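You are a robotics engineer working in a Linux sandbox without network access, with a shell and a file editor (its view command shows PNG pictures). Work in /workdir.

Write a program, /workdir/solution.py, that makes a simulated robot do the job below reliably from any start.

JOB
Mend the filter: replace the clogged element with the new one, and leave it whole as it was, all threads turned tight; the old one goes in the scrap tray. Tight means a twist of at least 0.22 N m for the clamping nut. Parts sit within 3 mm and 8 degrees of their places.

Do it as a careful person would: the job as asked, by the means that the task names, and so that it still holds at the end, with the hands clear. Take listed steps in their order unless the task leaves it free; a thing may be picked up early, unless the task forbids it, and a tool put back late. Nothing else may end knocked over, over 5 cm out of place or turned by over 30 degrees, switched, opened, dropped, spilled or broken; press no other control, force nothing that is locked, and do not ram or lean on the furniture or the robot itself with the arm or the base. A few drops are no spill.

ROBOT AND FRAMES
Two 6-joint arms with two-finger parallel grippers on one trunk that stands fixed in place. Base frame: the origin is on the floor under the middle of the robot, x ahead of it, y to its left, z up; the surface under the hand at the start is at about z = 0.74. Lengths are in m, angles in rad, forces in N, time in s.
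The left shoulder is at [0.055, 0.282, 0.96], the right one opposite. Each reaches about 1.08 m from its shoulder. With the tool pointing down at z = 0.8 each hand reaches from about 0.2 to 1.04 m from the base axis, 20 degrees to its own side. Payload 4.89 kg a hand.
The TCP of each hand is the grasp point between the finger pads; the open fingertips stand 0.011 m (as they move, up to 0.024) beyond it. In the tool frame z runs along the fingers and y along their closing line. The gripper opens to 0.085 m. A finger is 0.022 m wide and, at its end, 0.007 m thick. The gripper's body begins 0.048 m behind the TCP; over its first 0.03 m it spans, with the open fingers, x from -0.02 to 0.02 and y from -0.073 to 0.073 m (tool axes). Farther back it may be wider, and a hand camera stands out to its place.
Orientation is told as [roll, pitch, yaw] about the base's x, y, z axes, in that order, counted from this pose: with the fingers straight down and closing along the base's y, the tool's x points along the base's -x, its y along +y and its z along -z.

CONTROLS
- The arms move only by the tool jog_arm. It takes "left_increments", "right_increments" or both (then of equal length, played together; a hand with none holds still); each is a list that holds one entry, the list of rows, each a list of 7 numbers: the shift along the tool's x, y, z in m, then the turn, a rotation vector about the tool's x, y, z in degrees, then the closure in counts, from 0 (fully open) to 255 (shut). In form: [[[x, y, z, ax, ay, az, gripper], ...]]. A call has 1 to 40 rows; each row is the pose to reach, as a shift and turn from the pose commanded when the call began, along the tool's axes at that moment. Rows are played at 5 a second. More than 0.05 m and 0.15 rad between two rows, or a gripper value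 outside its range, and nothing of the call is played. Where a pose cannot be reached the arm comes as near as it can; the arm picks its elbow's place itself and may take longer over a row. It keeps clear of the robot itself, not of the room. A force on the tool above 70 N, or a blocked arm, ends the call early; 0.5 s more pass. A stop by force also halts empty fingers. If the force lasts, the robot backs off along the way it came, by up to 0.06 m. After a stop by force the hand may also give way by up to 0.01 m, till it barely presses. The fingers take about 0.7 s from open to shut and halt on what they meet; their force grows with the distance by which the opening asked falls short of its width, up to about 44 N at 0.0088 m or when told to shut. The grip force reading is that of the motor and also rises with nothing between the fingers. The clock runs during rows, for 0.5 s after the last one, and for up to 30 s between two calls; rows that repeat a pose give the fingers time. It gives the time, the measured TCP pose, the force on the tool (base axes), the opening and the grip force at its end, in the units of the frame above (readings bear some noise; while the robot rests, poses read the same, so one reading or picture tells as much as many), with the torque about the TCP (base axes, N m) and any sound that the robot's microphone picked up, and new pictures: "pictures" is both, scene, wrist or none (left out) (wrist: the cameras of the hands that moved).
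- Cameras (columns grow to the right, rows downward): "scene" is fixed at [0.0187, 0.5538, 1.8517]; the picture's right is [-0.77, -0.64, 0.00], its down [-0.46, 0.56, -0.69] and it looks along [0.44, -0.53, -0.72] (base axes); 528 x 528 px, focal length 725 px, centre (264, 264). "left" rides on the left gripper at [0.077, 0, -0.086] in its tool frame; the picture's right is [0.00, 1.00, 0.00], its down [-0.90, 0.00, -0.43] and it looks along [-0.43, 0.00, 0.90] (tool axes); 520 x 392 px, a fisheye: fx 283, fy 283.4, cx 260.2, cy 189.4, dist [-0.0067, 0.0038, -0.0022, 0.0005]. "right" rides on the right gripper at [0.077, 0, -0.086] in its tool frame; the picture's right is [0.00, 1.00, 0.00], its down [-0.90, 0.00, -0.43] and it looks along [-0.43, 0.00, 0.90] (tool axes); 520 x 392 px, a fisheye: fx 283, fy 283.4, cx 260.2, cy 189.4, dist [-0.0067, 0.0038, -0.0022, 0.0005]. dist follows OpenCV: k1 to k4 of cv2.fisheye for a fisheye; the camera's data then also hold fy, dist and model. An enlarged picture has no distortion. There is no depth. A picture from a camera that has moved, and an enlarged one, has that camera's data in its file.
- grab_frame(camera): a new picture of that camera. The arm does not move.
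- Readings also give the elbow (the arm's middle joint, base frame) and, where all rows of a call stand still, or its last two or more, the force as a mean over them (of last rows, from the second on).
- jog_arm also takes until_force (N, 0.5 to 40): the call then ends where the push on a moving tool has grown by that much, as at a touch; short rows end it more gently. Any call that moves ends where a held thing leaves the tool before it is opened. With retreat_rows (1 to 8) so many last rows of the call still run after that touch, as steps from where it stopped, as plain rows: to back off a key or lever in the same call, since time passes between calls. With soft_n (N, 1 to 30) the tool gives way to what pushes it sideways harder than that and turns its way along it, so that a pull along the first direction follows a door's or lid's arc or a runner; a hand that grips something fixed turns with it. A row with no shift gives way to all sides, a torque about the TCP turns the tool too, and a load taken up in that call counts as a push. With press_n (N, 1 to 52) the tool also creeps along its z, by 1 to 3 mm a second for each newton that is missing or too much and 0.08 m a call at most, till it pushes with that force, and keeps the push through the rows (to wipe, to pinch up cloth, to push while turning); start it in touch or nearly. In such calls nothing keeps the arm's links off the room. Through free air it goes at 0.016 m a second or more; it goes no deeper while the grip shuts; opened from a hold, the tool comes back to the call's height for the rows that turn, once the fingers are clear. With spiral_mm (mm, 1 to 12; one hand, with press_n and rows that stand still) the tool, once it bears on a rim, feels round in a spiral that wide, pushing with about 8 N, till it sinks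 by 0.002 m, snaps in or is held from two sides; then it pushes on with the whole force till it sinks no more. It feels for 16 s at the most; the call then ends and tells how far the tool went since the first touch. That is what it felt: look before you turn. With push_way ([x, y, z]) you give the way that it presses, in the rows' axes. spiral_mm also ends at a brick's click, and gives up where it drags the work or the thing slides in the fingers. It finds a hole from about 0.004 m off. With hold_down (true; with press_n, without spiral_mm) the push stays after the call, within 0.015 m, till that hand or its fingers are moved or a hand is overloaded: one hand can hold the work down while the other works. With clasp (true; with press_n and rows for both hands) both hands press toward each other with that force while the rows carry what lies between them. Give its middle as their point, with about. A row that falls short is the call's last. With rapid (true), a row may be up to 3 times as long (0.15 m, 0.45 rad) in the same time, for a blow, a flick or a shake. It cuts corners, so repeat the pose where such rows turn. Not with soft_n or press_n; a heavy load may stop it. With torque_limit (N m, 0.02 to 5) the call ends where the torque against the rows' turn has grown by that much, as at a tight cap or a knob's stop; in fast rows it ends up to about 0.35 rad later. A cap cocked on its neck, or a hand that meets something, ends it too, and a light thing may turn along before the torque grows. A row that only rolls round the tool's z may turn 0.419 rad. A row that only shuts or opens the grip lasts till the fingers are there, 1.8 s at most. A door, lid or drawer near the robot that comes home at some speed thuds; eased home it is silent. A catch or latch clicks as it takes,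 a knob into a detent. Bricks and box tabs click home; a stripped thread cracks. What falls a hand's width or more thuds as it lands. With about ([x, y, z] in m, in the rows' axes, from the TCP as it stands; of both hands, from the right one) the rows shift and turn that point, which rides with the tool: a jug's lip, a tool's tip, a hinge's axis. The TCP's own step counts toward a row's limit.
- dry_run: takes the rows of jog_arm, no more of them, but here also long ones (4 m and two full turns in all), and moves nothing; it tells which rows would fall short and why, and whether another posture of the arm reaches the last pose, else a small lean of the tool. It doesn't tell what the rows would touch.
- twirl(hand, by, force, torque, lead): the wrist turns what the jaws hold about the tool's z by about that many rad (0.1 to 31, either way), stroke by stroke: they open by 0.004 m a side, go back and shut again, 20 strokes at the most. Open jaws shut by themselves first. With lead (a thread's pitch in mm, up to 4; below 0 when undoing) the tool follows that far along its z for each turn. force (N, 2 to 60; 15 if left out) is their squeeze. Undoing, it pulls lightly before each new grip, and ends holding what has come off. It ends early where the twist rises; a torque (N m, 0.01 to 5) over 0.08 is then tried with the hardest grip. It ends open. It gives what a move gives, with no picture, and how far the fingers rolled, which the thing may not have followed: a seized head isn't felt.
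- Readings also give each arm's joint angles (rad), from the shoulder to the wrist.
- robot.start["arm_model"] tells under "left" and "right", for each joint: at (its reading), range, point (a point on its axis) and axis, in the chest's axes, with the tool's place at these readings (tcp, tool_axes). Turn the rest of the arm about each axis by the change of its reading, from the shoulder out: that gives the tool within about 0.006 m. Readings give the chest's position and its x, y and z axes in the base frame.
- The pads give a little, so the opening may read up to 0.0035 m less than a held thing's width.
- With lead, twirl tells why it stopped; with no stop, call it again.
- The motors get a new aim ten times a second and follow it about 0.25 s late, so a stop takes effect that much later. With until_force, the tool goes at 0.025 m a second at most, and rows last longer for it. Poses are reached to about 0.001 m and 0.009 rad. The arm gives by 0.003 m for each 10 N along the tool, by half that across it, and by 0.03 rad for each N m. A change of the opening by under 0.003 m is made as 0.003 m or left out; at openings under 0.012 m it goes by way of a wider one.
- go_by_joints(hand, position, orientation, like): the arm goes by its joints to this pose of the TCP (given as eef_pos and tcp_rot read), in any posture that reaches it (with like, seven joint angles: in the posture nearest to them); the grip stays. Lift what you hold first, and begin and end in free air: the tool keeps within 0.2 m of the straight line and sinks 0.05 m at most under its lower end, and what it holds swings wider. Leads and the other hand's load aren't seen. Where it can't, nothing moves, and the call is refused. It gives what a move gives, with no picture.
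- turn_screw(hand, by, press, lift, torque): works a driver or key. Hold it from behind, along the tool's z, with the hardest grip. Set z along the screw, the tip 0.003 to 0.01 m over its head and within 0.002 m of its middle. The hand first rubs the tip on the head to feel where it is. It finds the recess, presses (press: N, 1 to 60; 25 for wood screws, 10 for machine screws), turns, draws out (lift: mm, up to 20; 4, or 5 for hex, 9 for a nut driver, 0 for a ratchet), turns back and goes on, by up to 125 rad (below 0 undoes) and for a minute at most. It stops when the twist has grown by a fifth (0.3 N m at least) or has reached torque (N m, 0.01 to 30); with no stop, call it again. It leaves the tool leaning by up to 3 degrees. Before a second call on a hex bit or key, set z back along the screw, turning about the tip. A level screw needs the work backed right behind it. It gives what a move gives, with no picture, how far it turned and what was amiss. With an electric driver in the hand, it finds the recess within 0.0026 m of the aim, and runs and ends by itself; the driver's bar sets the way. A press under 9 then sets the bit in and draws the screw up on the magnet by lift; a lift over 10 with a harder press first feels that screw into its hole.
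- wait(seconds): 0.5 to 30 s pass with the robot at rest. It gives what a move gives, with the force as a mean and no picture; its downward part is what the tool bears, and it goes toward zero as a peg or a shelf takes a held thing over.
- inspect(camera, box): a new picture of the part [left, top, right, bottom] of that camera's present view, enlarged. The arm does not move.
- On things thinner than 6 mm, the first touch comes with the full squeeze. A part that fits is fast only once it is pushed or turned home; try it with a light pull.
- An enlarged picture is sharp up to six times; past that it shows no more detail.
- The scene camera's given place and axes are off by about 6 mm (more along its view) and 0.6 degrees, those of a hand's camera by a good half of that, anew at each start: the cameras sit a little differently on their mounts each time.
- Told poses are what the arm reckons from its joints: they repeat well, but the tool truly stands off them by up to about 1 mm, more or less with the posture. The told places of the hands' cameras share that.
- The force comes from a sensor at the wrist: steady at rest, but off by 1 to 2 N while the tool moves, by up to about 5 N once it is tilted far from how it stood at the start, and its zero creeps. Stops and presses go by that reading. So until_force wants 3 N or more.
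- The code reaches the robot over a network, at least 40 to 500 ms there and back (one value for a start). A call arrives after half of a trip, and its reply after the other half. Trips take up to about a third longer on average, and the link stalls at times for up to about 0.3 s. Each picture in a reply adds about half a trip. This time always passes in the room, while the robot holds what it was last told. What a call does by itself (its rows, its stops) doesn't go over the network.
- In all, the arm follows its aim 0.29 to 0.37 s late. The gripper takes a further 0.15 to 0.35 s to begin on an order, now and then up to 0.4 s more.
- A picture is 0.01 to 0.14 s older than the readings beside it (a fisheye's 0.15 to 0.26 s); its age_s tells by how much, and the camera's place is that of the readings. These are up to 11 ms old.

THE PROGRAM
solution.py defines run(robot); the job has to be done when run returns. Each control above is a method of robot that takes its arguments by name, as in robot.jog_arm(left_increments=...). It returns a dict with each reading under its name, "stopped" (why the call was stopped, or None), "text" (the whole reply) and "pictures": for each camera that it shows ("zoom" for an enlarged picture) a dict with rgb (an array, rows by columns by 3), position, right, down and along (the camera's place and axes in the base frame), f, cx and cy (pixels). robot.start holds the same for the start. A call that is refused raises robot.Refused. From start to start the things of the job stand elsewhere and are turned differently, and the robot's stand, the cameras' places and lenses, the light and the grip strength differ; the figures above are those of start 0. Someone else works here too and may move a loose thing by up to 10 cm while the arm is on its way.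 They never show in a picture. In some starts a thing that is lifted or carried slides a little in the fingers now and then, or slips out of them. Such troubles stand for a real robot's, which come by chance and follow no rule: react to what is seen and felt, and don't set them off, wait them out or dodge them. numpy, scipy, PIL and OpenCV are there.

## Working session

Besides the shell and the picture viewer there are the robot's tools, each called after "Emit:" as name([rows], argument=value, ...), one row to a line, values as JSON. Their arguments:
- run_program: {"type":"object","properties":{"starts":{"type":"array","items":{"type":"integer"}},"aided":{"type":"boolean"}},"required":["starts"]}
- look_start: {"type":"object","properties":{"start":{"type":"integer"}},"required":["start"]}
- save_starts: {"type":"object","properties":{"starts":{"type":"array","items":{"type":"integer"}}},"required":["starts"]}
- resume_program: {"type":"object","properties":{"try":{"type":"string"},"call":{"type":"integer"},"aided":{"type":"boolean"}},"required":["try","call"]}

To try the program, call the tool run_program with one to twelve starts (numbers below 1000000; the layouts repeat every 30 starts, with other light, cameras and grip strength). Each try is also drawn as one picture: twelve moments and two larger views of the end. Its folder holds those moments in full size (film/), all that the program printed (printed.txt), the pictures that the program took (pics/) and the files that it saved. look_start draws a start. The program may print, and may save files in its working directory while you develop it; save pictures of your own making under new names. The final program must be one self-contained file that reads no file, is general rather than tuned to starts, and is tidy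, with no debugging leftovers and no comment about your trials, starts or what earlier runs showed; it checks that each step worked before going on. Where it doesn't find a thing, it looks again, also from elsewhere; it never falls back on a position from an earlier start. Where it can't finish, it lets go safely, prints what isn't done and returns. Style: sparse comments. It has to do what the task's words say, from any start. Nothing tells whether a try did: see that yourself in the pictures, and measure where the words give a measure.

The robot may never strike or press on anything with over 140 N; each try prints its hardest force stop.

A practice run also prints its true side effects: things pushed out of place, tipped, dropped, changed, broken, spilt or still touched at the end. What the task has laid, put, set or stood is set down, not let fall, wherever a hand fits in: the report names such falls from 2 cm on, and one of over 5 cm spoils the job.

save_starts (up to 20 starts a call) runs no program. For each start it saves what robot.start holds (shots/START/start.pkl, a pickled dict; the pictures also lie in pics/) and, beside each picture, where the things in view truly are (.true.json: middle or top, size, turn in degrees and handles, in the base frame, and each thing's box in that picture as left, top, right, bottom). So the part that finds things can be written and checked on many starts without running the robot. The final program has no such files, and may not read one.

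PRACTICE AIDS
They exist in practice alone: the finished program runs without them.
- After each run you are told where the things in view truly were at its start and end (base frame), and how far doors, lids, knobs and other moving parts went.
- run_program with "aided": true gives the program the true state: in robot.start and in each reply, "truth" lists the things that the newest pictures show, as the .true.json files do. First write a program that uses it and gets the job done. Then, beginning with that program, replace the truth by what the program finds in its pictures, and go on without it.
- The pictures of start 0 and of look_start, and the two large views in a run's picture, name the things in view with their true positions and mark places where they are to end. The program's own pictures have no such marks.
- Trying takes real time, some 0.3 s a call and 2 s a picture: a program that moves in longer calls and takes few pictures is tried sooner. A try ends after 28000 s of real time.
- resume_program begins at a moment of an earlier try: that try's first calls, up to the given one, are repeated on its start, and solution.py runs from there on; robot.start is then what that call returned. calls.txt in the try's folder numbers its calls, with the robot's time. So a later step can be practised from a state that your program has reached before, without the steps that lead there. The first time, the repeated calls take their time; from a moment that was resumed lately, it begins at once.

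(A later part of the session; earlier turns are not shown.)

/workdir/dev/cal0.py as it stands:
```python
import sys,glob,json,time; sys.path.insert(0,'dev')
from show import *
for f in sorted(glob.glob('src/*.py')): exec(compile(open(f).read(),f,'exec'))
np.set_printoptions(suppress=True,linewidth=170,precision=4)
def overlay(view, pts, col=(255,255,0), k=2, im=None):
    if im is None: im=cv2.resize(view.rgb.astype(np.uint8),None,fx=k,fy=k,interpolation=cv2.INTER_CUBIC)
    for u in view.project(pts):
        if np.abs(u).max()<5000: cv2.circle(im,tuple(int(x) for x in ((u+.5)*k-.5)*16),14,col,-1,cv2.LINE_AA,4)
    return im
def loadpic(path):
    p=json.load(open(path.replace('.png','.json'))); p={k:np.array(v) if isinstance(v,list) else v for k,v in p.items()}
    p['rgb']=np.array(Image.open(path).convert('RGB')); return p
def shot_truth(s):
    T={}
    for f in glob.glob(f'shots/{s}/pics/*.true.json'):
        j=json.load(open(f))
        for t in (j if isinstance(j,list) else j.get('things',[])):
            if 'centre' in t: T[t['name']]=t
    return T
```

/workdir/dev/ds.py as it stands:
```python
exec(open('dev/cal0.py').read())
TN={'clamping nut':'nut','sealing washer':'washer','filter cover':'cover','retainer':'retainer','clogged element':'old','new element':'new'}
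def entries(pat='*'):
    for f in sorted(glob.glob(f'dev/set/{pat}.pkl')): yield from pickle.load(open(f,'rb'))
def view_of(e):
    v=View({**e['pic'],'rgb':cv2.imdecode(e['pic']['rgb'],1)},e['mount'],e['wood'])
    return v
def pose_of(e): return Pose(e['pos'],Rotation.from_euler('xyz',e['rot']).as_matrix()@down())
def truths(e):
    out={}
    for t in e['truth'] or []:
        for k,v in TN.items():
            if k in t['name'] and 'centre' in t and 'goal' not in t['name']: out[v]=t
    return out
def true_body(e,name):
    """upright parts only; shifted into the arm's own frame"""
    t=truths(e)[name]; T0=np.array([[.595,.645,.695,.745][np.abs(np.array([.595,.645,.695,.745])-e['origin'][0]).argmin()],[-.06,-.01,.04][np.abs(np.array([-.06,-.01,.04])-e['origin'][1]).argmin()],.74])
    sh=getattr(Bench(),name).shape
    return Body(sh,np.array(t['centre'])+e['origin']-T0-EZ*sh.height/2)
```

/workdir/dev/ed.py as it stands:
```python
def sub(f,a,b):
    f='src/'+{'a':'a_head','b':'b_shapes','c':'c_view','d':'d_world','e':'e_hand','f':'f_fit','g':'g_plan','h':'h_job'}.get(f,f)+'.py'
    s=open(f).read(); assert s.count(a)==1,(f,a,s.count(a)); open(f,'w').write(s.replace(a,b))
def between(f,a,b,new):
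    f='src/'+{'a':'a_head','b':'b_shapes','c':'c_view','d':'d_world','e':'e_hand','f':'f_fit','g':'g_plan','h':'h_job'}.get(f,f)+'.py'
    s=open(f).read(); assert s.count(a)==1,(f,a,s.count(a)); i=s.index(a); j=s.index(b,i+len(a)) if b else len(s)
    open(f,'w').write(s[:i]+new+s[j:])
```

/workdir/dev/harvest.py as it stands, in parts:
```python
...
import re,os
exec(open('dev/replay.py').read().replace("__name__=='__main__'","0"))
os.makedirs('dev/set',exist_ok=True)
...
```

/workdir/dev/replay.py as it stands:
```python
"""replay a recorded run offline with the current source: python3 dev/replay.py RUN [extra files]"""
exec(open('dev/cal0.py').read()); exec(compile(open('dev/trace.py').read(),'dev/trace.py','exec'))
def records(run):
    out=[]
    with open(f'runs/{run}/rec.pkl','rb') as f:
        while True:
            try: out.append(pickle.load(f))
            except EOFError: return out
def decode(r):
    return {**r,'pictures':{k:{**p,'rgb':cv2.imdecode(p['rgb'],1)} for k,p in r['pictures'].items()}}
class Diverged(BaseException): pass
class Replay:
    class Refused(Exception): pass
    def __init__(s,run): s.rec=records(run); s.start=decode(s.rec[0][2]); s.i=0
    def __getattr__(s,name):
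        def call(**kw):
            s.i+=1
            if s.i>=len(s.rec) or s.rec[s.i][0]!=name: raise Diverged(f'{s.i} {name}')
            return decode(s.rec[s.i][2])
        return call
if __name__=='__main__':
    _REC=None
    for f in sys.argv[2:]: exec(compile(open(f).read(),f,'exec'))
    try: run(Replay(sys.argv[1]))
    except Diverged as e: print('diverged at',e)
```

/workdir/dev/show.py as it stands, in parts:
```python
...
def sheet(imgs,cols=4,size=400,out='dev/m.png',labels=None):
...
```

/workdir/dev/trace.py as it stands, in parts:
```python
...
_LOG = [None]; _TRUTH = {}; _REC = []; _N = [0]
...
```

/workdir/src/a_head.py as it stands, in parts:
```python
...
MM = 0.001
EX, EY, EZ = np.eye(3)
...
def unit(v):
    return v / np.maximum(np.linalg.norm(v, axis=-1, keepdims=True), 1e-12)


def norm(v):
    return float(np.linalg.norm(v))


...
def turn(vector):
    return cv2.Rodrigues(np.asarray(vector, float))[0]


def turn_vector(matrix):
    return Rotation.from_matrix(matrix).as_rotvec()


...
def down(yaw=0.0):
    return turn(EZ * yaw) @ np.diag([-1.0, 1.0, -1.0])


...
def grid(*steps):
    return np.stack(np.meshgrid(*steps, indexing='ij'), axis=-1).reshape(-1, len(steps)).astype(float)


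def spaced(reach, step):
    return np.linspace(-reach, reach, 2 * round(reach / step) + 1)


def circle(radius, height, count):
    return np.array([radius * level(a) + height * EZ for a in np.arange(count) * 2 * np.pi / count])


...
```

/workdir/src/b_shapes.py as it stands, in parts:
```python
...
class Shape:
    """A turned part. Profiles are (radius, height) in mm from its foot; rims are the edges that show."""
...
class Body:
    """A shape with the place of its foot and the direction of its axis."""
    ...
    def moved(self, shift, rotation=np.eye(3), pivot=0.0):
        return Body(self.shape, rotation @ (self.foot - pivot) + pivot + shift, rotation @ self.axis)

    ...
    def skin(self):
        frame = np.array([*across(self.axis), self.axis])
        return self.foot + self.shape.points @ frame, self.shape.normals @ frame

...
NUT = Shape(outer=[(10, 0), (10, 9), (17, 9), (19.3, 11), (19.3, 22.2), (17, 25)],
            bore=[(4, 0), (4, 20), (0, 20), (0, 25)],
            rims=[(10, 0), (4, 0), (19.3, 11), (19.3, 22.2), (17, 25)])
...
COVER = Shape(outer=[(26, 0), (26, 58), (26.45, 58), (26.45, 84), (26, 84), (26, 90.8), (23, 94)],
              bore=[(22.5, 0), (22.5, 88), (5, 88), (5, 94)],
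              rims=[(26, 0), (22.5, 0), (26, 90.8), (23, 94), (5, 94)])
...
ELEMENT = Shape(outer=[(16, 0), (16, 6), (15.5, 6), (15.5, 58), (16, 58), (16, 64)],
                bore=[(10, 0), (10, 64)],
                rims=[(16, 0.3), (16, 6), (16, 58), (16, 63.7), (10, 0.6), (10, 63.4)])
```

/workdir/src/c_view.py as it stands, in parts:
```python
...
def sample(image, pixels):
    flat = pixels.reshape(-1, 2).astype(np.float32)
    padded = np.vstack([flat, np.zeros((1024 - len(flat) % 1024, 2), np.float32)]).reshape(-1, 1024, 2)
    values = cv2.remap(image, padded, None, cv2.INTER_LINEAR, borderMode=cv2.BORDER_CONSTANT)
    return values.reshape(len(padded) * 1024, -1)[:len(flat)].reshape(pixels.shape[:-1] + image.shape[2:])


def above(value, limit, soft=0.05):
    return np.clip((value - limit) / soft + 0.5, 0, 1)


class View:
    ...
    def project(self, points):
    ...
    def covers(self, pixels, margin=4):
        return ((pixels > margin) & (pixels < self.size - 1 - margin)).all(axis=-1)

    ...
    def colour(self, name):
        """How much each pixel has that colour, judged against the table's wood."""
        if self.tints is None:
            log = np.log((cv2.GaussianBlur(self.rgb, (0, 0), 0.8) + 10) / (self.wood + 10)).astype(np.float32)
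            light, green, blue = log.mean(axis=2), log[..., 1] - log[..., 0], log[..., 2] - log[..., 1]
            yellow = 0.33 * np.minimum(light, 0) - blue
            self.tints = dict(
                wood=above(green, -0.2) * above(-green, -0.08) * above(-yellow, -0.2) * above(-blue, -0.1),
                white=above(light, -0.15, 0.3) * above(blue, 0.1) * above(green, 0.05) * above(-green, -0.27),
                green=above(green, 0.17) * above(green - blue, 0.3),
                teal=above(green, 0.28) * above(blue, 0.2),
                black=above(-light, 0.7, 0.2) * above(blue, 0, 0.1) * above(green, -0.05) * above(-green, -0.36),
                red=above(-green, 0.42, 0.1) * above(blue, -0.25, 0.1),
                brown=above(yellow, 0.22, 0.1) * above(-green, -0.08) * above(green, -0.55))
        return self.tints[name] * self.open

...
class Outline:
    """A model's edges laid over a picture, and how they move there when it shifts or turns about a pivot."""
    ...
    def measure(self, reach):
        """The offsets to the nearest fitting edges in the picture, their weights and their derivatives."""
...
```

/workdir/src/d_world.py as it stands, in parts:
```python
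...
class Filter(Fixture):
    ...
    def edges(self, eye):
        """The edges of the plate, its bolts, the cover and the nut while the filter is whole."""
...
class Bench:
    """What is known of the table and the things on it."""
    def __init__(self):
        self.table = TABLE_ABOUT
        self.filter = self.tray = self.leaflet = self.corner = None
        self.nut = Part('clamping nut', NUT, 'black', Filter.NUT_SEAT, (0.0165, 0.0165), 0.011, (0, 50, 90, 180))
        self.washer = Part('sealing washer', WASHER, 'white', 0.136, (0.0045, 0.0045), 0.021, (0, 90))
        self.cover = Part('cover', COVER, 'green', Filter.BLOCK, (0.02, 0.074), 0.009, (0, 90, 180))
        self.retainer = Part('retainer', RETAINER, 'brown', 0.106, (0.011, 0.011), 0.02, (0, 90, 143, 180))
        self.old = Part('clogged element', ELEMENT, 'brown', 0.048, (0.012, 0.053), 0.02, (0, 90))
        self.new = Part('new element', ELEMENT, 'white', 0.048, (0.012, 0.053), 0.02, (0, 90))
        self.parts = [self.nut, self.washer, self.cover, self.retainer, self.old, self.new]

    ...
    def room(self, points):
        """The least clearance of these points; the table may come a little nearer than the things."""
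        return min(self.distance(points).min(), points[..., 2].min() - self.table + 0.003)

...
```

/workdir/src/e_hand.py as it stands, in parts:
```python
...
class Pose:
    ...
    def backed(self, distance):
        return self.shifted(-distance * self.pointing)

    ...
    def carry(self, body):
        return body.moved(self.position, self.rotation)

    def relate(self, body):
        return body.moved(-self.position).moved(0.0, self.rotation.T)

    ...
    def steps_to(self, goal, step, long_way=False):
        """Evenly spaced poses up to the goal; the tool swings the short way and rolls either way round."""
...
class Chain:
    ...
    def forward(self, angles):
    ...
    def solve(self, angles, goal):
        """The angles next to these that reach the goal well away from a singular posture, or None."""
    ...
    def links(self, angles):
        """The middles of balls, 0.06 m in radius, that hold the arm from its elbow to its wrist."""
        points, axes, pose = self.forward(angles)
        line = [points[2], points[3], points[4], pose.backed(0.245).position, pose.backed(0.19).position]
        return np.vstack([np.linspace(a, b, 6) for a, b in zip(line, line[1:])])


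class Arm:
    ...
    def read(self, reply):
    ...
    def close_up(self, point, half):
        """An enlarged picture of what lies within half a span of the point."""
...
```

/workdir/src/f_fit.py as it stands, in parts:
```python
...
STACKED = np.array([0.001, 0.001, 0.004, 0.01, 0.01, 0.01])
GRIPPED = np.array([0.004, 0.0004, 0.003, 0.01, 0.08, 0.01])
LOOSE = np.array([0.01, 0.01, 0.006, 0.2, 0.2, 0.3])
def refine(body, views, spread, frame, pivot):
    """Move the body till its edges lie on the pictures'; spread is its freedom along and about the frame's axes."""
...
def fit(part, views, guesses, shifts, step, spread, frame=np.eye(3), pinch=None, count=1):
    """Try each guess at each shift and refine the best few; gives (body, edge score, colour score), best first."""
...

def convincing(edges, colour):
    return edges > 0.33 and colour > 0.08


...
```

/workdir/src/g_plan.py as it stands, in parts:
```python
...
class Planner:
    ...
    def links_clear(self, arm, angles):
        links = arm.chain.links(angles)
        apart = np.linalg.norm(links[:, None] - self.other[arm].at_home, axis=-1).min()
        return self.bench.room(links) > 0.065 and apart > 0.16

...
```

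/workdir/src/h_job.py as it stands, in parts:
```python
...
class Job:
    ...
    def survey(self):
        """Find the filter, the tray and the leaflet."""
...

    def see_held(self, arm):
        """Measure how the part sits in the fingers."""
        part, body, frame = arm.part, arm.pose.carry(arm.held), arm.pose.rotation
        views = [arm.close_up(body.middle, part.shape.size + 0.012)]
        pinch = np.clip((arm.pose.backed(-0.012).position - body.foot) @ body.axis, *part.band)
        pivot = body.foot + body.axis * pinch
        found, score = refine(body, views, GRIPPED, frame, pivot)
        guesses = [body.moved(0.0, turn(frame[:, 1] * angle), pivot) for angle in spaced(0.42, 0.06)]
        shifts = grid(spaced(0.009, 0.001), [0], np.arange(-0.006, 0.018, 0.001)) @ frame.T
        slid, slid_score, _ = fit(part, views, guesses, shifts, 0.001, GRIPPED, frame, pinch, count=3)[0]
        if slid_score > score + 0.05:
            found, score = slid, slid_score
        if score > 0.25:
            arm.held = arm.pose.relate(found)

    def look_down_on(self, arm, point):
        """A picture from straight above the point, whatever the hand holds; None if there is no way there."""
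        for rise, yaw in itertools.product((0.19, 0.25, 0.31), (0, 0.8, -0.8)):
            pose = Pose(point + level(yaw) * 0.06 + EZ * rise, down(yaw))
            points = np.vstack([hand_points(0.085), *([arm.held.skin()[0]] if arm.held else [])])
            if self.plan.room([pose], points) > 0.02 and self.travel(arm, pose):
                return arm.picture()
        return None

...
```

View /workdir/dev/m.png

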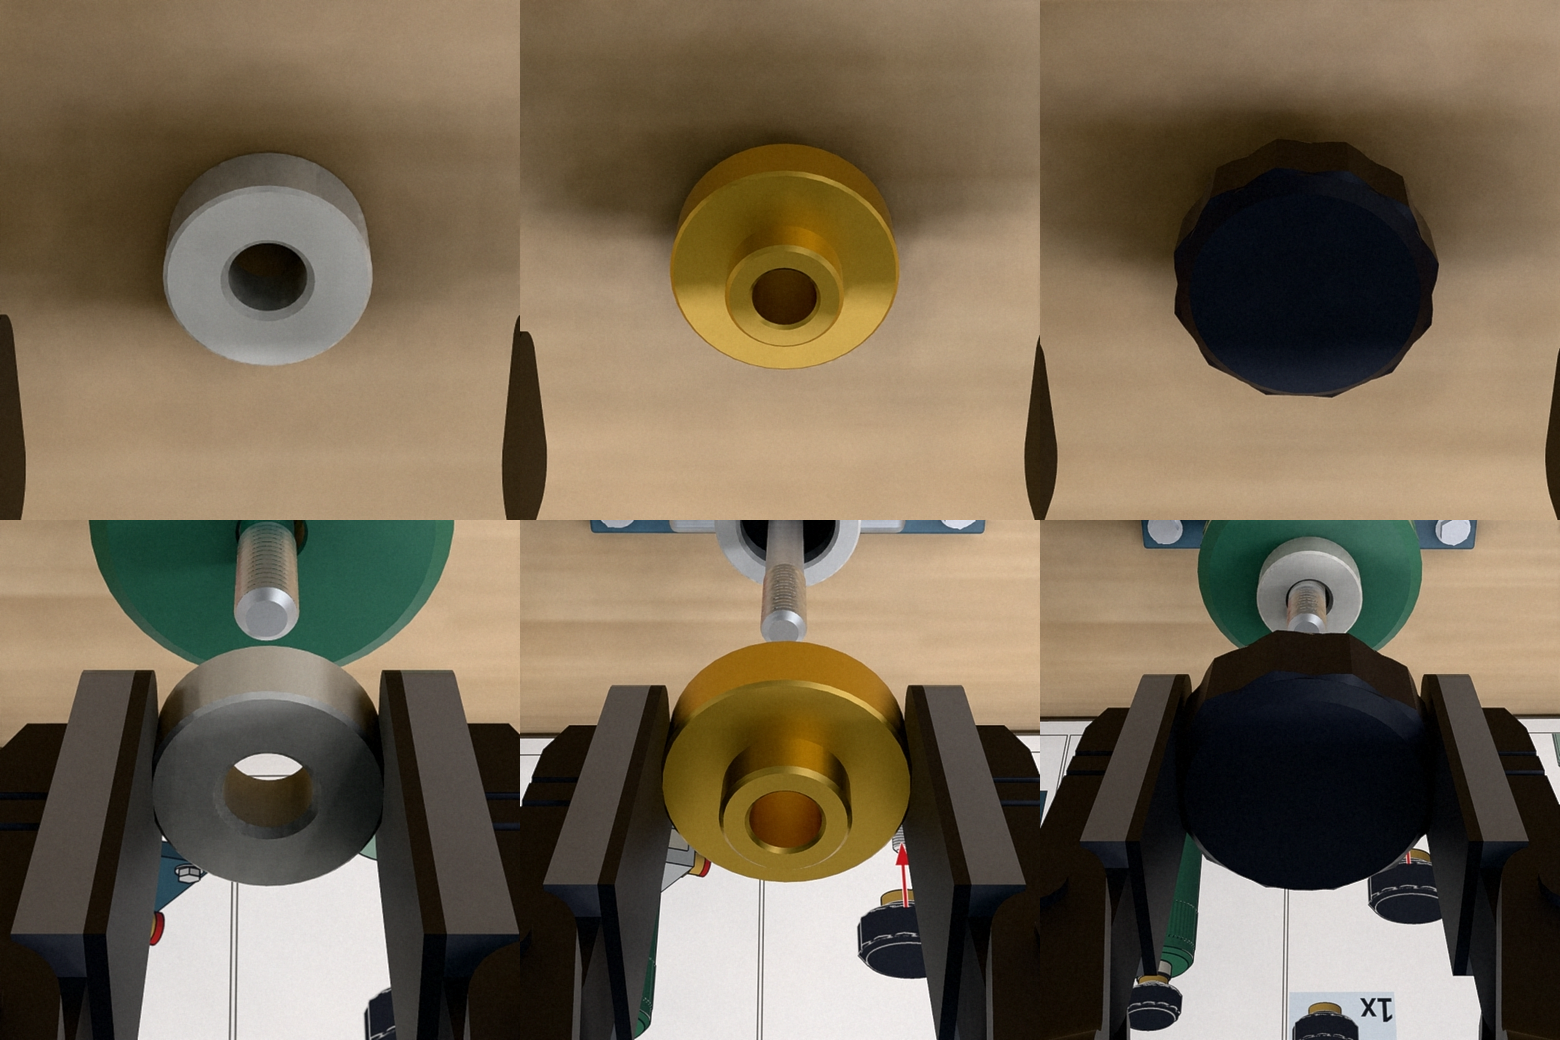

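```bash
cd /workdir && cat > dev/t9.py <<'E'
exec(open('dev/ds.py').read())
KEY={'washer':'sealing washer','retainer':'retainer','nut':'clamping nut','cover':'cover','new':'new element','old':'clogged element'}
def cases(name,pat='022*'):
    for e in entries(pat):
        if e['kind']=='inspect' and e['ctx'] and f'fit {KEY[name]}' in e['ctx'][2] and name in truths(e) and 'bring' in e['ctx'][0] and truths(e)[name]['tilt']<1:
            yield e,'held' in e['ctx'][1]
def tune(name,shape_of,rims,iters=4,keep=70):
    C=list(cases(name)); C=C[::max(1,len(C)//keep)]
    V=[(view_of(e),true_body(e,name).middle,h) for e,h in C]
    rims=np.array(rims,float)
    for it in range(iters):
        sh=shape_of(rims); A=np.zeros((len(rims),2,2)); B=np.zeros((len(rims),2)); W=np.zeros((len(rims),2)); err=[]; sc=[]
        for v,mid,held in V:
            b=Body(sh,mid-EZ*sh.height/2)
            b2,s=refine(b,[v],np.array([.001,.001,.00012,.002,.002,.002]),np.eye(3),b.middle); sc.append(s)
            err.append(np.r_[(b2.middle-mid)*1e3,held])
            pts,_=b2.edges(v.eye); pts=pts[v.covers(v.project(pts))]
            off,w,fl=Outline(v,b2,b2.middle).measure(3)
            h=(pts-b2.foot)@b2.axis; rad=pts-b2.foot-h[:,None]*b2.axis; r=np.linalg.norm(rad,axis=1)
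            J=np.c_[(fl[:,:3]*unit(rad)).sum(1),fl[:,:3]@b2.axis]*MM; ww=w/(1+off**2)
            for k,(rr,hh) in enumerate(rims):
                m=(abs(r*1e3-rr)<.01)&(abs(h*1e3-hh)<.01)
                A[k]+=(J[m].T*ww[m])@J[m]; B[k]+=(J[m].T*ww[m])@off[m]; W[k]+=[(w[m]*np.exp(-(off[m]/2)**2)).sum(),m.sum()]
        d=np.array([np.linalg.solve(a+np.eye(2)*200,b) for a,b in zip(A,B)]); err=np.array(err)
        if it in(0,iters-1): print(name,len(V),'score %.3f'%np.mean(sc),'err rest',err[err[:,3]==0,:3].mean(0).round(2),'held',err[err[:,3]==1,:3].mean(0).round(2))
        rims=rims+1.3*d
        del_=[v.slopes.clear() for v,_,_ in V]
    for r,w in zip(rims,W): print('   ',r.round(2),'q %.2f n %d'%(w[0]/max(w[1],1),w[1]/len(V)))
if __name__=='__main__':
    tune('washer',lambda r:Shape([(r[0][0],0),r[1],r[2],(r[3][0],max(r[3][1],r[7][1]))],[(r[4][0],0),r[5],r[6],r[7]],r),[(10.8,0),(11.5,.7),(11.5,8.3),(10.8,9),(5.2,0),(4.4,.8),(4.4,8.2),(5.2,9)],6)
    tune('retainer',lambda r:Shape([(8.7,0),(9.9,1.2),(9.9,6),(15.4,6),r[0],r[1],r[2],(r[3][0],r[2][1]),r[3],(r[4][0],max(r[4][1],r[6][1]))],[(4.3,0),r[5],r[6]],r),[(16,6.6),(16,15.4),(15.4,16),(8,21.4),(7.4,22),(4.3,21.3),(5,22)],6)
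E
python3 dev/t9.py
```

```text
washer 52 score 0.604 err rest [ 0.2  -0.07  0.08] held [-0.05 -0.22  0.02]
washer 52 score 0.700 err rest [ 0.25 -0.08  0.03] held [ 0.09 -0.22 -0.1 ]
    [10.8  0. ] q 0.00 n 0
    [11.56  0.54] q 0.90 n 23
    [11.53  8.44] q 0.76 n 46
    [11.01  9.06] q 0.60 n 44
    [5.2 0. ] q 0.00 n 0
    [4.37 0.74] q 0.44 n 10
    [4.33 8.16] q 0.72 n 28
    [5.16 8.99] q 0.67 n 28
retainer 49 score 0.701 err rest [-0.12 -0.13  0.02] held [ 0.02 -0.05  0.01]
retainer 49 score 0.759 err rest [-0.09 -0.13  0.01] held [ 0.09 -0.05 -0.05]
    [15.96  6.39] q 0.88 n 29
    [15.97 15.4 ] q 0.85 n 60
    [15.55 16.16] q 0.72 n 62
    [ 8.01 21.33] q 0.75 n 32
    [ 7.42 22.07] q 0.66 n 29
    [ 4.44 21.13] q 0.73 n 27
    [ 4.85 21.96] q 0.71 n 28
```

```bash
cd /workdir && python3 - <<'E'
exec(open('dev/t9.py').read().replace("__name__=='__main__'","0"))
ims=[]
for name in ('new','old','cover'):
    C=list(cases(name,'022_start24'))
    for held in (False,True):
        ims.append(view_of([e for e,h in C if h==held][0]).rgb)
sheet([ims[i] for i in (0,2,4,1,3,5)],3,520)
for name in ('new','old'):
    tune(name,lambda r:Shape([(r[0][0],0),r[1],(15.5,r[1][1]),(15.5,r[2][1]),r[2],(r[3][0],max(r[3][1],r[5][1]))],[(r[4][0],0),(r[5][0],64)],r),ELEMENT.rims*1e3,4)
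tune('cover',lambda r:Shape([(r[0][0],0),(26, 58), (26.45, 58), (26.45, 84), (26, 84),r[2],(r[3][0],max(r[3][1],r[4][1]))],[(22.5, 0), (22.5, 88), (r[4][0], 88), r[4]],r),COVER.rims*1e3,4)
tune('nut',lambda r:Shape([(10, 0), (10, 9), (17, 9),r[2],r[3],r[4]],NUT.bore*1e3,r),NUT.rims*1e3,4)
E
```

```text
Traceback (most recent call last):
  File "<stdin>", line 6, in <module>
IndexError: list index out of range
```

View /workdir/dev/m.png

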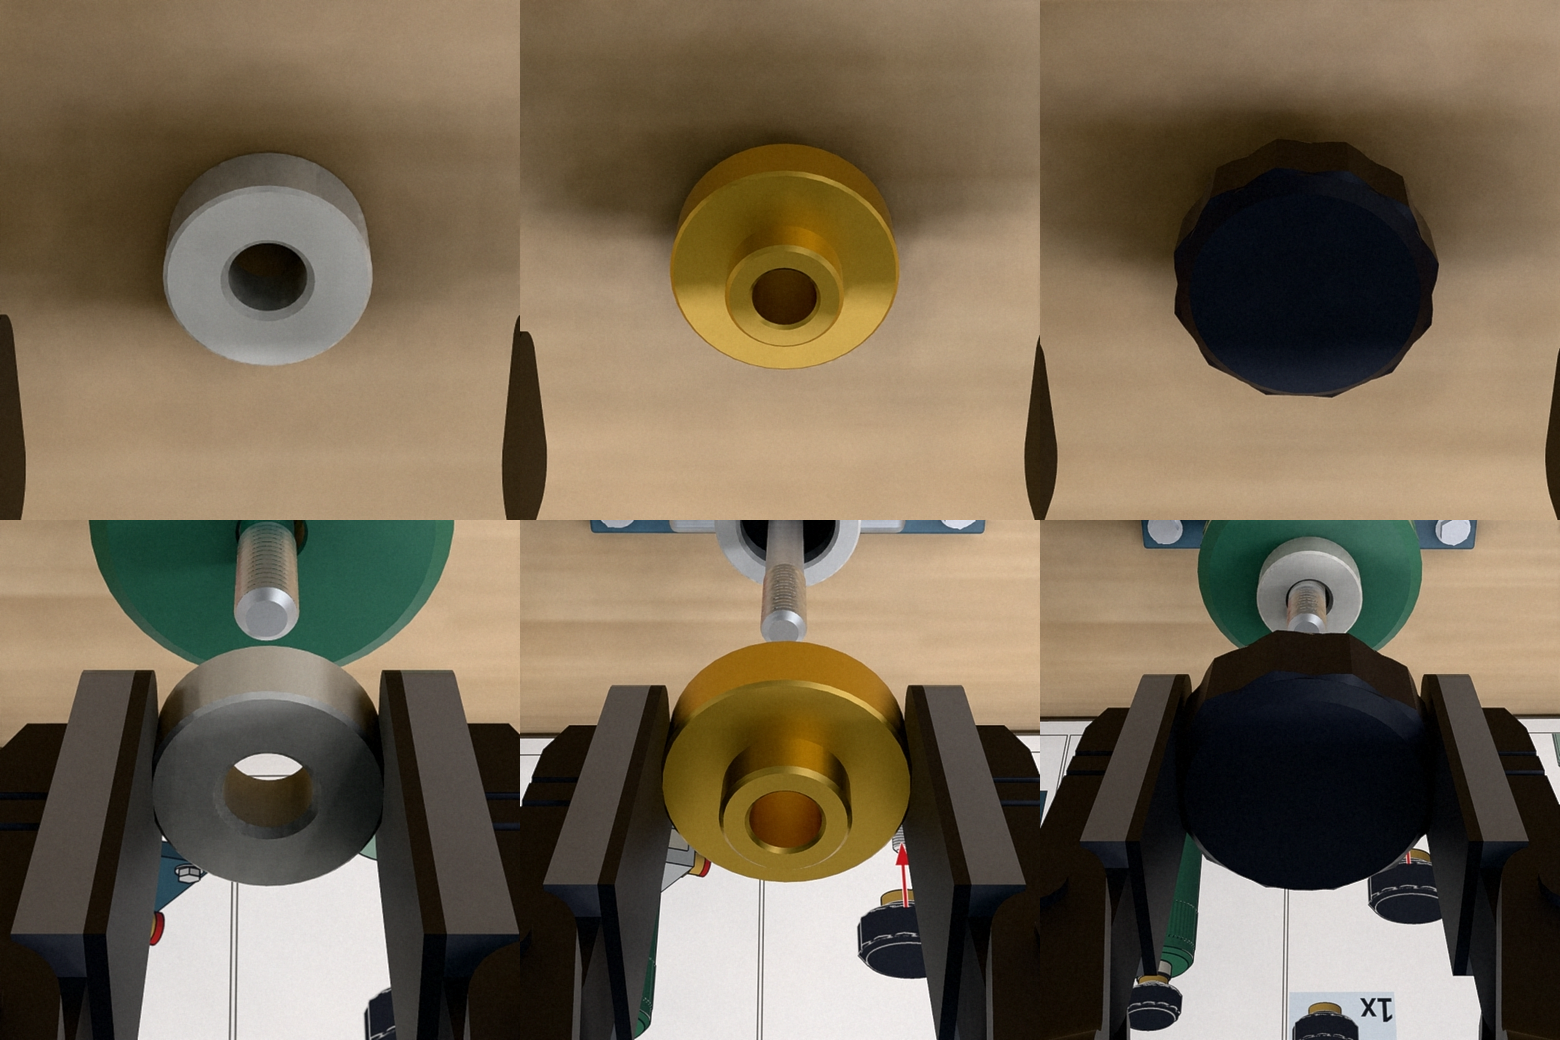

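```bash
cd /workdir && python3 - <<'E'
exec(open('dev/t9.py').read().replace("__name__=='__main__'","0"))
ims=[]
for name in ('new','old','cover'):
    C=list(cases(name,'022_start2*'))
    for held in (False,True):
        ims.append(view_of([e for e,h in C if h==held][0]).rgb)
sheet([ims[i] for i in (0,2,4,1,3,5)],3,420)
for name in ('new','old'):
    tune(name,lambda r:Shape([(r[0][0],0),r[1],(15.5,r[1][1]),(15.5,r[2][1]),r[2],(r[3][0],max(r[3][1],r[5][1]))],[(r[4][0],0),(r[5][0],64)],r),ELEMENT.rims*1e3,4)
tune('cover',lambda r:Shape([(r[0][0],0),(26, 58), (26.45, 58), (26.45, 84), (26, 84),r[2],(r[3][0],max(r[3][1],r[4][1]))],[(22.5, 0), (22.5, 88), (r[4][0], 88), r[4]],r),COVER.rims*1e3,4)
tune('nut',lambda r:Shape([(10, 0), (10, 9), (17, 9),r[2],r[3],r[4]],NUT.bore*1e3,r),NUT.rims*1e3,4)
E
```

```text
new 27 score 0.620 err rest [-0.13 -0.01 -0.03] held [-0.09  0.04 -0.05]
new 27 score 0.721 err rest [-0.23 -0.02  0.  ] held [-0.22  0.04 -0.01]
    [15.85  0.63] q 0.77 n 28
    [16.04  6.79] q 0.74 n 33
    [15.91 57.67] q 0.69 n 29
    [15.89 63.47] q 0.75 n 63
    [10.   0.6] q 0.00 n 0
    [10.32 63.25] q 0.89 n 41
old 26 score 0.681 err rest [-0.14 -0.01 -0.03] held [-0.16  0.04 -0.06]
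old 26 score 0.773 err rest [-0.29 -0.    0.02] held [-0.33  0.05 -0.01]
    [15.88  0.71] q 0.93 n 29
    [15.94  6.49] q 0.79 n 33
    [15.9  57.73] q 0.56 n 29
    [15.9  63.52] q 0.81 n 63
    [10.   0.6] q 0.00 n 0
    [10.38 63.2 ] q 0.76 n 41
cover 59 score 0.747 err rest [ 0.04 -0.08 -0.06] held [ 0.07 -0.07 -0.12]
cover 59 score 0.761 err rest [-0.04 -0.07  0.01] held [-0.02 -0.06 -0.05]
    [25.89  0.1 ] q 0.81 n 33
    [22.5  0. ] q 0.00 n 0
    [25.9  90.73] q 0.86 n 73
    [22.94 93.9 ] q 0.72 n 80
    [ 4.87 93.85] q 0.55 n 28
nut 54 score 0.491 err rest [ 0.19 -0.07  0.04] held [-0.12 -0.01 -0.02]
nut 54 score 0.528 err rest [ 0.19 -0.07  0.03] held [-0.1  -0.02 -0.04]
    [10.  0.] q 0.00 n 0
    [4. 0.] q 0.00 n 0
    [19.52 11.28] q 0.35 n 35
    [19.41 22.33] q 0.43 n 74
    [17.   24.98] q 0.74 n 67
```

View /workdir/dev/m.png

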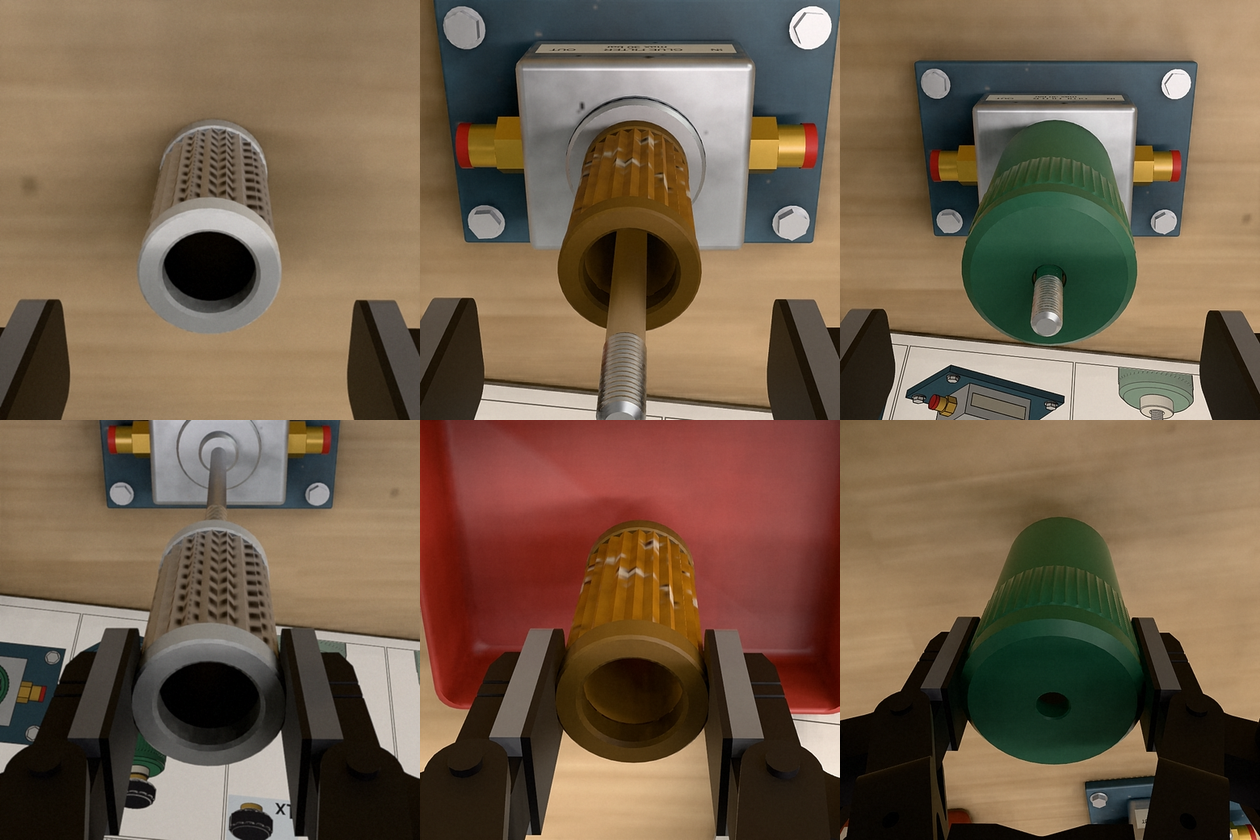

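```bash
cd /workdir && python3 - <<'E'
exec(open('dev/ed.py').read())
between('b','NUT = Shape','\n\n\n','''NUT = Shape(outer=[(10, 0), (10, 9), (17, 9), (19.4, 11.2), (19.4, 22.3), (17, 25)],
            bore=[(4, 0), (4, 20), (0, 20), (0, 25)],
            rims=[(10, 0), (4, 0), (19.4, 11.2), (19.4, 22.3), (17, 25)])
WASHER = Shape(outer=[(11, 0), (11.5, 0.5), (11.5, 8.5), (11, 9)],
               bore=[(5.15, 0), (4.35, 0.8), (4.35, 8.2), (5.15, 9)],
               rims=[(11, 0), (11.5, 0.5), (11.5, 8.5), (11, 9), (5.15, 0), (4.35, 0.8), (4.35, 8.2), (5.15, 9)])
COVER = Shape(outer=[(25.9, 0), (25.9, 58), (26.4, 58), (26.4, 84), (25.9, 84), (25.9, 90.8), (23, 94)],
              bore=[(22.5, 0), (22.5, 88), (4.9, 88), (4.9, 94)],
              rims=[(25.9, 0), (22.5, 0), (25.9, 90.8), (23, 94), (4.9, 94)])
RETAINER = Shape(outer=[(8.7, 0), (9.9, 1.2), (9.9, 6), (15.5, 6), (16, 6.5), (16, 15.5), (15.5, 16), (8, 16),
                        (8, 21.4), (7.4, 22)],
                 bore=[(5, 0), (4.4, 0.8), (4.4, 21.2), (5, 22)],
                 rims=[(8.7, 0), (9.9, 1.2), (15.5, 6), (16, 6.5), (16, 15.5), (15.5, 16), (8, 21.4), (7.4, 22),
                       (4.4, 0.8), (4.4, 21.2), (5, 22)])
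ELEMENT = Shape(outer=[(15.3, 0), (15.9, 0.6), (15.9, 6.5), (15.5, 6.5), (15.5, 57.5), (15.9, 57.5), (15.9, 63.4),
                       (15.3, 64)],
                bore=[(11.1, 0), (10.35, 0.8), (10.35, 63.2), (11.1, 64)],
                rims=[(15.9, 0.6), (15.9, 6.5), (15.9, 57.5), (15.9, 63.4), (10.35, 0.8), (10.35, 63.2)])''')
E
python3 - <<'E'
exec(open('dev/t9.py').read().replace("__name__=='__main__'","0"))
def logs(v):
    log=np.log((cv2.GaussianBlur(v.rgb,(0,0),0.8)+10)/(v.wood+10)).astype(np.float32)
    return np.dstack([log.mean(axis=2),log[...,1]-log[...,0],log[...,2]-log[...,1]])
for name in ('washer','new','nut','retainer','old'):
    X={True:[],False:[]}; Wd=[]
    for e,held in cases(name):
        v=view_of(e); b=true_body(e,name); p,n=b.skin(); L=logs(v)
        X[held].append(np.median(sample(L,v.project(p[(n*unit(v.eye-p)).sum(1)>.4])),axis=0))
        if b.foot[2]<.742: Wd.append(sample(L,v.project(b.foot+circle(b.shape.radius+.005,0,24)))[8:16])
    for h in X:
        x=np.array(X[h]); print(name,'held' if h else 'rest',len(x),*[np.percentile(x[:,i],[0,10,50,90,100]).round(2) for i in range(3)])
    if Wd: x=np.vstack(Wd); print('     shade',*[np.percentile(x[:,i],[0,10,50,90,100]).round(2) for i in range(3)])
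E
```

```text
washer held 12 [-0.92 -0.85 -0.61 -0.4  -0.35] [0.12 0.13 0.13 0.16 0.16] [0.09 0.1  0.12 0.14 0.15]
washer rest 40 [-0.49 -0.31 -0.12  0.02  0.1 ] [0.13 0.13 0.14 0.15 0.15] [0.14 0.15 0.17 0.18 0.19]
     shade [-1.09 -0.97 -0.63 -0.41 -0.29] [-0.1  -0.07 -0.04 -0.02 -0.  ] [-0.38 -0.34 -0.2  -0.12 -0.07]
new held 7 [-0.35 -0.29 -0.19 -0.16 -0.16] [0.03 0.07 0.12 0.12 0.13] [0.08 0.09 0.12 0.17 0.19]
new rest 20 [-0.22 -0.11  0.09  0.23  0.31] [0.14 0.15 0.16 0.17 0.17] [0.19 0.2  0.24 0.26 0.26]
     shade [-0.77 -0.33  0.    0.1   0.14] [-0.06 -0.01  0.01  0.02  0.04] [-0.32 -0.06  0.02  0.04  0.06]
nut held 12 [-2.44 -2.34 -2.15 -2.06 -1.94] [0.06 0.1  0.2  0.32 0.35] [-0.09 -0.06  0.2   0.39  0.45]
nut rest 42 [-2.38 -2.2  -1.92 -1.18 -1.  ] [0.08 0.14 0.2  0.36 0.4 ] [-0.02  0.07  0.32  0.45  0.49]
     shade [-1.21 -0.82 -0.54 -0.34 -0.23] [-0.12 -0.07 -0.04 -0.02 -0.01] [-0.57 -0.3  -0.13 -0.06 -0.03]
retainer held 9 [-1.07 -1.05 -0.94 -0.78 -0.74] [-0.1  -0.1  -0.08 -0.07 -0.07] [-1.32 -1.29 -1.25 -1.11 -1.09]
retainer rest 40 [-0.91 -0.86 -0.71 -0.59 -0.53] [-0.09 -0.08 -0.07 -0.06 -0.06] [-1.15 -1.07 -0.96 -0.87 -0.84]
     shade [-1.37 -0.95 -0.69 -0.43 -0.31] [-0.12 -0.08 -0.05 -0.03 -0.02] [-0.6  -0.4  -0.23 -0.1  -0.06]
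old held 6 [-1.2  -1.17 -1.07 -0.98 -0.93] [-0.26 -0.25 -0.22 -0.19 -0.19] [-1.05 -1.03 -0.94 -0.86 -0.84]
old rest 20 [-1.33 -1.24 -0.97 -0.72 -0.53] [-0.18 -0.17 -0.15 -0.13 -0.13] [-0.98 -0.92 -0.74 -0.53 -0.51]
```

```bash
cd /workdir && python3 - <<'E'
exec(open('dev/ed.py').read())
sub('c','''                green=above(green, 0.17)''','''                steel=above(light, -1, 0.3) * above(blue, 0.06) * above(green, 0.07) * above(-green, -0.25),
                green=above(green, 0.17)''')
sub('c','above(-light, 0.7, 0.2) * above(blue, 0, 0.1) * above(green, -0.05) * above(-green, -0.36)','above(-light, 0.75, 0.2) * above(blue, -0.05, 0.1) * above(green, 0) * above(-green, -0.42)')
sub('d',"WASHER, 'white'","WASHER, 'steel'")
sub('d',"ELEMENT, 'white'","ELEMENT, 'steel'")
between('h','    def see_held','    def look_down_on','''    def see_held(self, arm):
        """Measure how the part sits in the fingers."""
        body = arm.pose.carry(arm.held)
        view = arm.close_up(body.middle, arm.part.shape.size + 0.012)
        arm.held = arm.pose.relate(fit_held(arm.part, body, arm.pose, view))

''')
sub('f','''def convincing''','''def fit_held(part, body, pose, view):
    """Where a held body is: as it was gripped, unless the picture shows that it has slid or swung."""
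    frame = pose.rotation
    pinch = np.clip((pose.backed(-0.012).position - body.foot) @ body.axis, *part.band)
    pivot = body.foot + body.axis * pinch
    firm, firm_score = refine(body, [view], FIRM, frame, pivot)
    guesses = [body.moved(0.0, turn(frame[:, 1] * angle), pivot) for angle in spaced(0.42, 0.06)]
    shifts = grid(spaced(0.009, 0.001), [0], np.arange(-0.008, 0.02, 0.001)) @ frame.T
    slid, slid_score, _ = fit(part, [view], guesses, shifts, 0.001, GRIPPED, frame, pinch, count=3)[0]
    if slid_score > max(firm_score + 0.05, 0.25):
        return slid
    return firm if firm_score > 0.25 else body


def convincing''')
sub('f','GRIPPED = ','FIRM = np.array([0.001, 0.0004, 0.001, 0.006, 0.015, 0.01])\nGRIPPED = ')
E
cat > dev/t10.py <<'E'
exec(open('dev/t9.py').read().replace("__name__=='__main__'","0"))
rng=np.random.default_rng(0); bench=Bench()
for name in sys.argv[1:] or ('washer','retainer','nut','new','cover'):
    part=getattr(bench,name); R={0:[],1:[]}
    C=[e for e in entries('022*') if e['kind']=='inspect' and e['ctx'] and f'fit {KEY[name]}' in e['ctx'][2] and name in truths(e) and 'held' in e['ctx'][1] and truths(e)[name]['tilt']<2]
    for e in C:
        v=view_of(e); b=true_body(e,name); pose=pose_of(e)
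        for slid in (0,1):
            d=rng.normal(size=3)*[.0007,.0002,.0007] if not slid else rng.uniform([-.005,0,-.004],[.005,0,.012])
            a=rng.normal()*.008 if not slid else rng.uniform(-.25,.25)
            pivot=b.foot+b.axis*part.band[1]
            f=fit_held(part,b.moved(d,turn(EY*a),pivot),pose,v)
            R[slid].append(np.r_[(f.foot-b.foot)*1e3,np.degrees(f.axis[:2]),refine(f,[v],FIRM*.01,np.eye(3),f.middle)[1]])
    for k,r in R.items():
        r=np.array(r); print(name,k,len(r),'mean',r.mean(0).round(2),'sd',r.std(0).round(2),'max',np.abs(r).max(0).round(1),'minscore %.2f'%r[:,-1].min())
E
python3 dev/t10.py
```

```text
washer 0 24 mean [ 0.28 -0.14 -0.4   0.2   0.02  0.67] sd [0.35 0.38 0.32 0.22 0.13 0.04] max [0.8 0.8 1.  0.7 0.4 0.7] minscore 0.60
washer 1 24 mean [ 0.31 -0.14 -0.45  0.24  0.02  0.67] sd [0.38 0.38 0.38 0.3  0.23 0.03] max [0.9 0.8 1.2 0.9 0.7 0.7] minscore 0.60
retainer 0 20 mean [ 0.16 -0.01 -0.32  0.29 -0.04  0.77] sd [0.28 0.31 0.42 0.23 0.24 0.02] max [0.6 0.6 0.9 0.8 0.6 0.8] minscore 0.73
retainer 1 20 mean [ 0.19 -0.   -0.36  0.29 -0.07  0.77] sd [0.28 0.31 0.46 0.32 0.34 0.02] max [0.6 0.6 1.2 1.1 0.8 0.8] minscore 0.74
nut 0 20 mean [-0.19  0.01 -0.11  0.27 -0.06  0.46] sd [0.37 0.41 0.47 0.35 0.12 0.03] max [0.9 0.8 0.9 0.9 0.3 0.5] minscore 0.40
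nut 1 20 mean [-1.2   0.14  0.86  0.56 -0.18  0.43] sd [2.36 0.31 1.68 3.37 0.35 0.05] max [ 6.9  0.7  5.5 13.3  1.1  0.5] minscore 0.29
new 0 10 mean [-0.17  0.08  0.13 -0.01 -0.02  0.69] sd [0.5  0.42 0.34 0.36 0.27 0.03] max [1.  0.8 0.7 0.9 0.4 0.7] minscore 0.61
new 1 10 mean [-0.02  0.06  0.1  -0.13  0.    0.68] sd [0.49 0.42 0.34 0.35 0.31 0.05] max [1.  0.8 0.7 1.  0.5 0.7] minscore 0.57
cover 0 20 mean [ 0.12 -0.11 -0.29  0.02  0.04  0.78] sd [0.35 0.47 0.34 0.19 0.17 0.02] max [0.8 1.2 0.8 0.5 0.4 0.8] minscore 0.74
cover 1 20 mean [ 0.13 -0.11 -0.29  0.01  0.04  0.78] sd [0.36 0.48 0.33 0.19 0.18 0.03] max [0.8 1.2 0.9 0.5 0.4 0.8] minscore 0.74
```

```bash
cd /workdir && python3 - <<'E'
exec(open('dev/ed.py').read())
sub('f','''    frame = pose.rotation
    pinch''','''    closing = pose.rotation[:, 1]
    aside = unit(np.cross(closing, -EZ))
    frame = np.c_[aside, closing, np.cross(aside, closing)]
    pinch''')
sub('f','turn(frame[:, 1] * angle), pivot)','turn(closing * angle), pivot)')
sub('f','grid(spaced(0.009, 0.001), [0]','grid(spaced(0.003, 0.001), [0]')
sub('f','GRIPPED = np.array([0.004, 0.0004, 0.003,','GRIPPED = np.array([0.001, 0.0004, 0.003,')
E
sed -i 's/rng.uniform(\[-.005,0,-.004\],\[.005,0,.012\])/rng.uniform([-.002,0,-.004],[.002,0,.012])/' dev/t10.py; python3 dev/t10.py nut washer new
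```

```text
nut 0 20 mean [-0.19  0.01 -0.1   0.25 -0.06  0.46] sd [0.41 0.4  0.51 0.43 0.11 0.03] max [1.2 0.8 1.  1.2 0.3 0.5] minscore 0.41
nut 1 20 mean [-0.15  0.05 -0.08 -0.1  -0.12  0.45] sd [1.46 0.41 0.95 2.63 0.27 0.04] max [ 5.3  0.8  3.2 11.2  0.8  0.5] minscore 0.31
washer 0 24 mean [ 0.26 -0.15 -0.38  0.23  0.03  0.67] sd [0.38 0.38 0.33 0.24 0.14 0.04] max [0.9 0.8 1.1 0.9 0.4 0.7] minscore 0.60
washer 1 24 mean [ 0.34 -0.15 -0.48  0.21  0.05  0.67] sd [0.4  0.38 0.4  0.3  0.3  0.03] max [0.9 0.8 1.4 1.  0.7 0.7] minscore 0.60
new 0 10 mean [-0.29  0.07  0.16  0.07 -0.01  0.69] sd [0.35 0.43 0.33 0.2  0.29 0.02] max [0.9 0.8 0.7 0.5 0.5 0.7] minscore 0.64
new 1 10 mean [-0.12  0.05  0.1  -0.03  0.01  0.68] sd [0.37 0.42 0.39 0.17 0.33 0.04] max [0.7 0.8 1.  0.4 0.6 0.7] minscore 0.57
```

```bash
cd /workdir && cat > dev/t11.py <<'E'
exec(open('dev/replay.py').read().replace("__name__=='__main__'","0"))
R=Replay('022_start23'); J=Job(R); _LOG[0]=sys.stdout; J.survey()
for arm in J.arms:
  for x,y in ((.745,-.01),(.745,-.06),(.745,.04),(.695,-.06),(.85,.17),(.85,.3),(.775,-.3)):
    for z in (.95,.8):
        goal=Pose([x,y,z],down()); ang=arm.angles; ok=True
        for p in arm.aim.steps_to(goal,.05):
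            for _ in range(30):
                pts,axes,pose=arm.chain.forward(ang)
                err=np.r_[p.position-pose.position,.3*turn_vector(p.rotation@pose.rotation.T)]
                Jm=np.c_[np.cross(axes,pose.position-pts),.3*axes].T
                if norm(err)<1e-3: break
                st=np.linalg.solve(Jm.T@Jm+2e-4*np.eye(6),Jm.T@err); ang=ang+st/max(1,np.abs(st).max()/.5)
        print(arm.side,x,y,z,'err %.3f sv %.3f'%(norm(err),np.linalg.svd(Jm,compute_uv=False)[-1]),'elbow %.2f'%ang[2],'room %.3f'%J.bench.room(arm.chain.links(ang)), J.plan.links_clear(arm,ang))
print(J.left.chain.range)
E
python3 dev/t11.py
```

```text
     > survey [ 0.7444 -0.0129  0.74  ] -0.05 [ 0.78   -0.2473  0.74  ] 0.02 [0.9129 0.1    0.74  ] -0.07 [4.7s]
right 0.745 -0.01 0.95 err 0.000 sv 0.100 elbow 0.96 room 0.230 True
right 0.745 -0.01 0.8 err 0.000 sv 0.113 elbow 1.12 room 0.080 True
right 0.745 -0.06 0.95 err 0.000 sv 0.109 elbow 1.08 room 0.230 True
right 0.745 -0.06 0.8 err 0.000 sv 0.120 elbow 1.23 room 0.080 True
right 0.745 0.04 0.95 err 0.000 sv 0.088 elbow 0.81 room 0.230 True
right 0.745 0.04 0.8 err 0.000 sv 0.103 elbow 0.99 room 0.080 True
right 0.695 -0.06 0.95 err 0.000 sv 0.121 elbow 1.26 room 0.230 True
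right 0.695 -0.06 0.8 err 0.000 sv 0.129 elbow 1.41 room 0.080 True
right 0.85 0.17 0.95 err 0.090 sv 0.031 elbow -0.25 room 0.198 True
right 0.85 0.17 0.8 err 0.063 sv 0.026 elbow 0.30 room 0.124 True
right 0.85 0.3 0.95 err 0.164 sv 0.029 elbow -0.26 room 0.181 True
right 0.85 0.3 0.8 err 0.145 sv 0.039 elbow 0.20 room 0.116 True
right 0.775 -0.3 0.95 err 0.000 sv 0.123 elbow 1.28 room 0.198 True
right 0.775 -0.3 0.8 err 0.000 sv 0.130 elbow 1.43 room 0.198 True
left 0.745 -0.01 0.95 err 0.000 sv 0.095 elbow 0.90 room 0.230 True
left 0.745 -0.01 0.8 err 0.000 sv 0.109 elbow 1.07 room 0.080 True
left 0.745 -0.06 0.95 err 0.000 sv 0.081 elbow 0.74 room 0.230 True
left 0.745 -0.06 0.8 err 0.000 sv 0.098 elbow 0.93 room 0.080 True
left 0.745 0.04 0.95 err 0.000 sv 0.105 elbow 1.03 room 0.230 True
left 0.745 0.04 0.8 err 0.000 sv 0.117 elbow 1.19 room 0.080 True
left 0.695 -0.06 0.95 err 0.000 sv 0.101 elbow 0.97 room 0.230 True
left 0.695 -0.06 0.8 err 0.000 sv 0.113 elbow 1.13 room 0.080 True
left 0.85 0.17 0.95 err 0.000 sv 0.086 elbow 0.79 room 0.228 True
left 0.85 0.17 0.8 err 0.000 sv 0.102 elbow 0.97 room 0.164 True
left 0.85 0.3 0.95 err 0.000 sv 0.099 elbow 0.95 room 0.236 True
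left 0.85 0.3 0.8 err 0.000 sv 0.112 elbow 1.12 room 0.172 True
left 0.775 -0.3 0.95 err 0.121 sv 0.048 elbow -0.10 room 0.205 True
left 0.775 -0.3 0.8 err 0.089 sv 0.021 elbow 0.34 room 0.121 True
[[-2.9671  2.9671]
 [-1.6581  1.9548]
 [ 0.0349  2.8623]
 [-1.1519  4.7648]
 [-2.9671  2.9671]
 [-3.0543  3.0543]]
```

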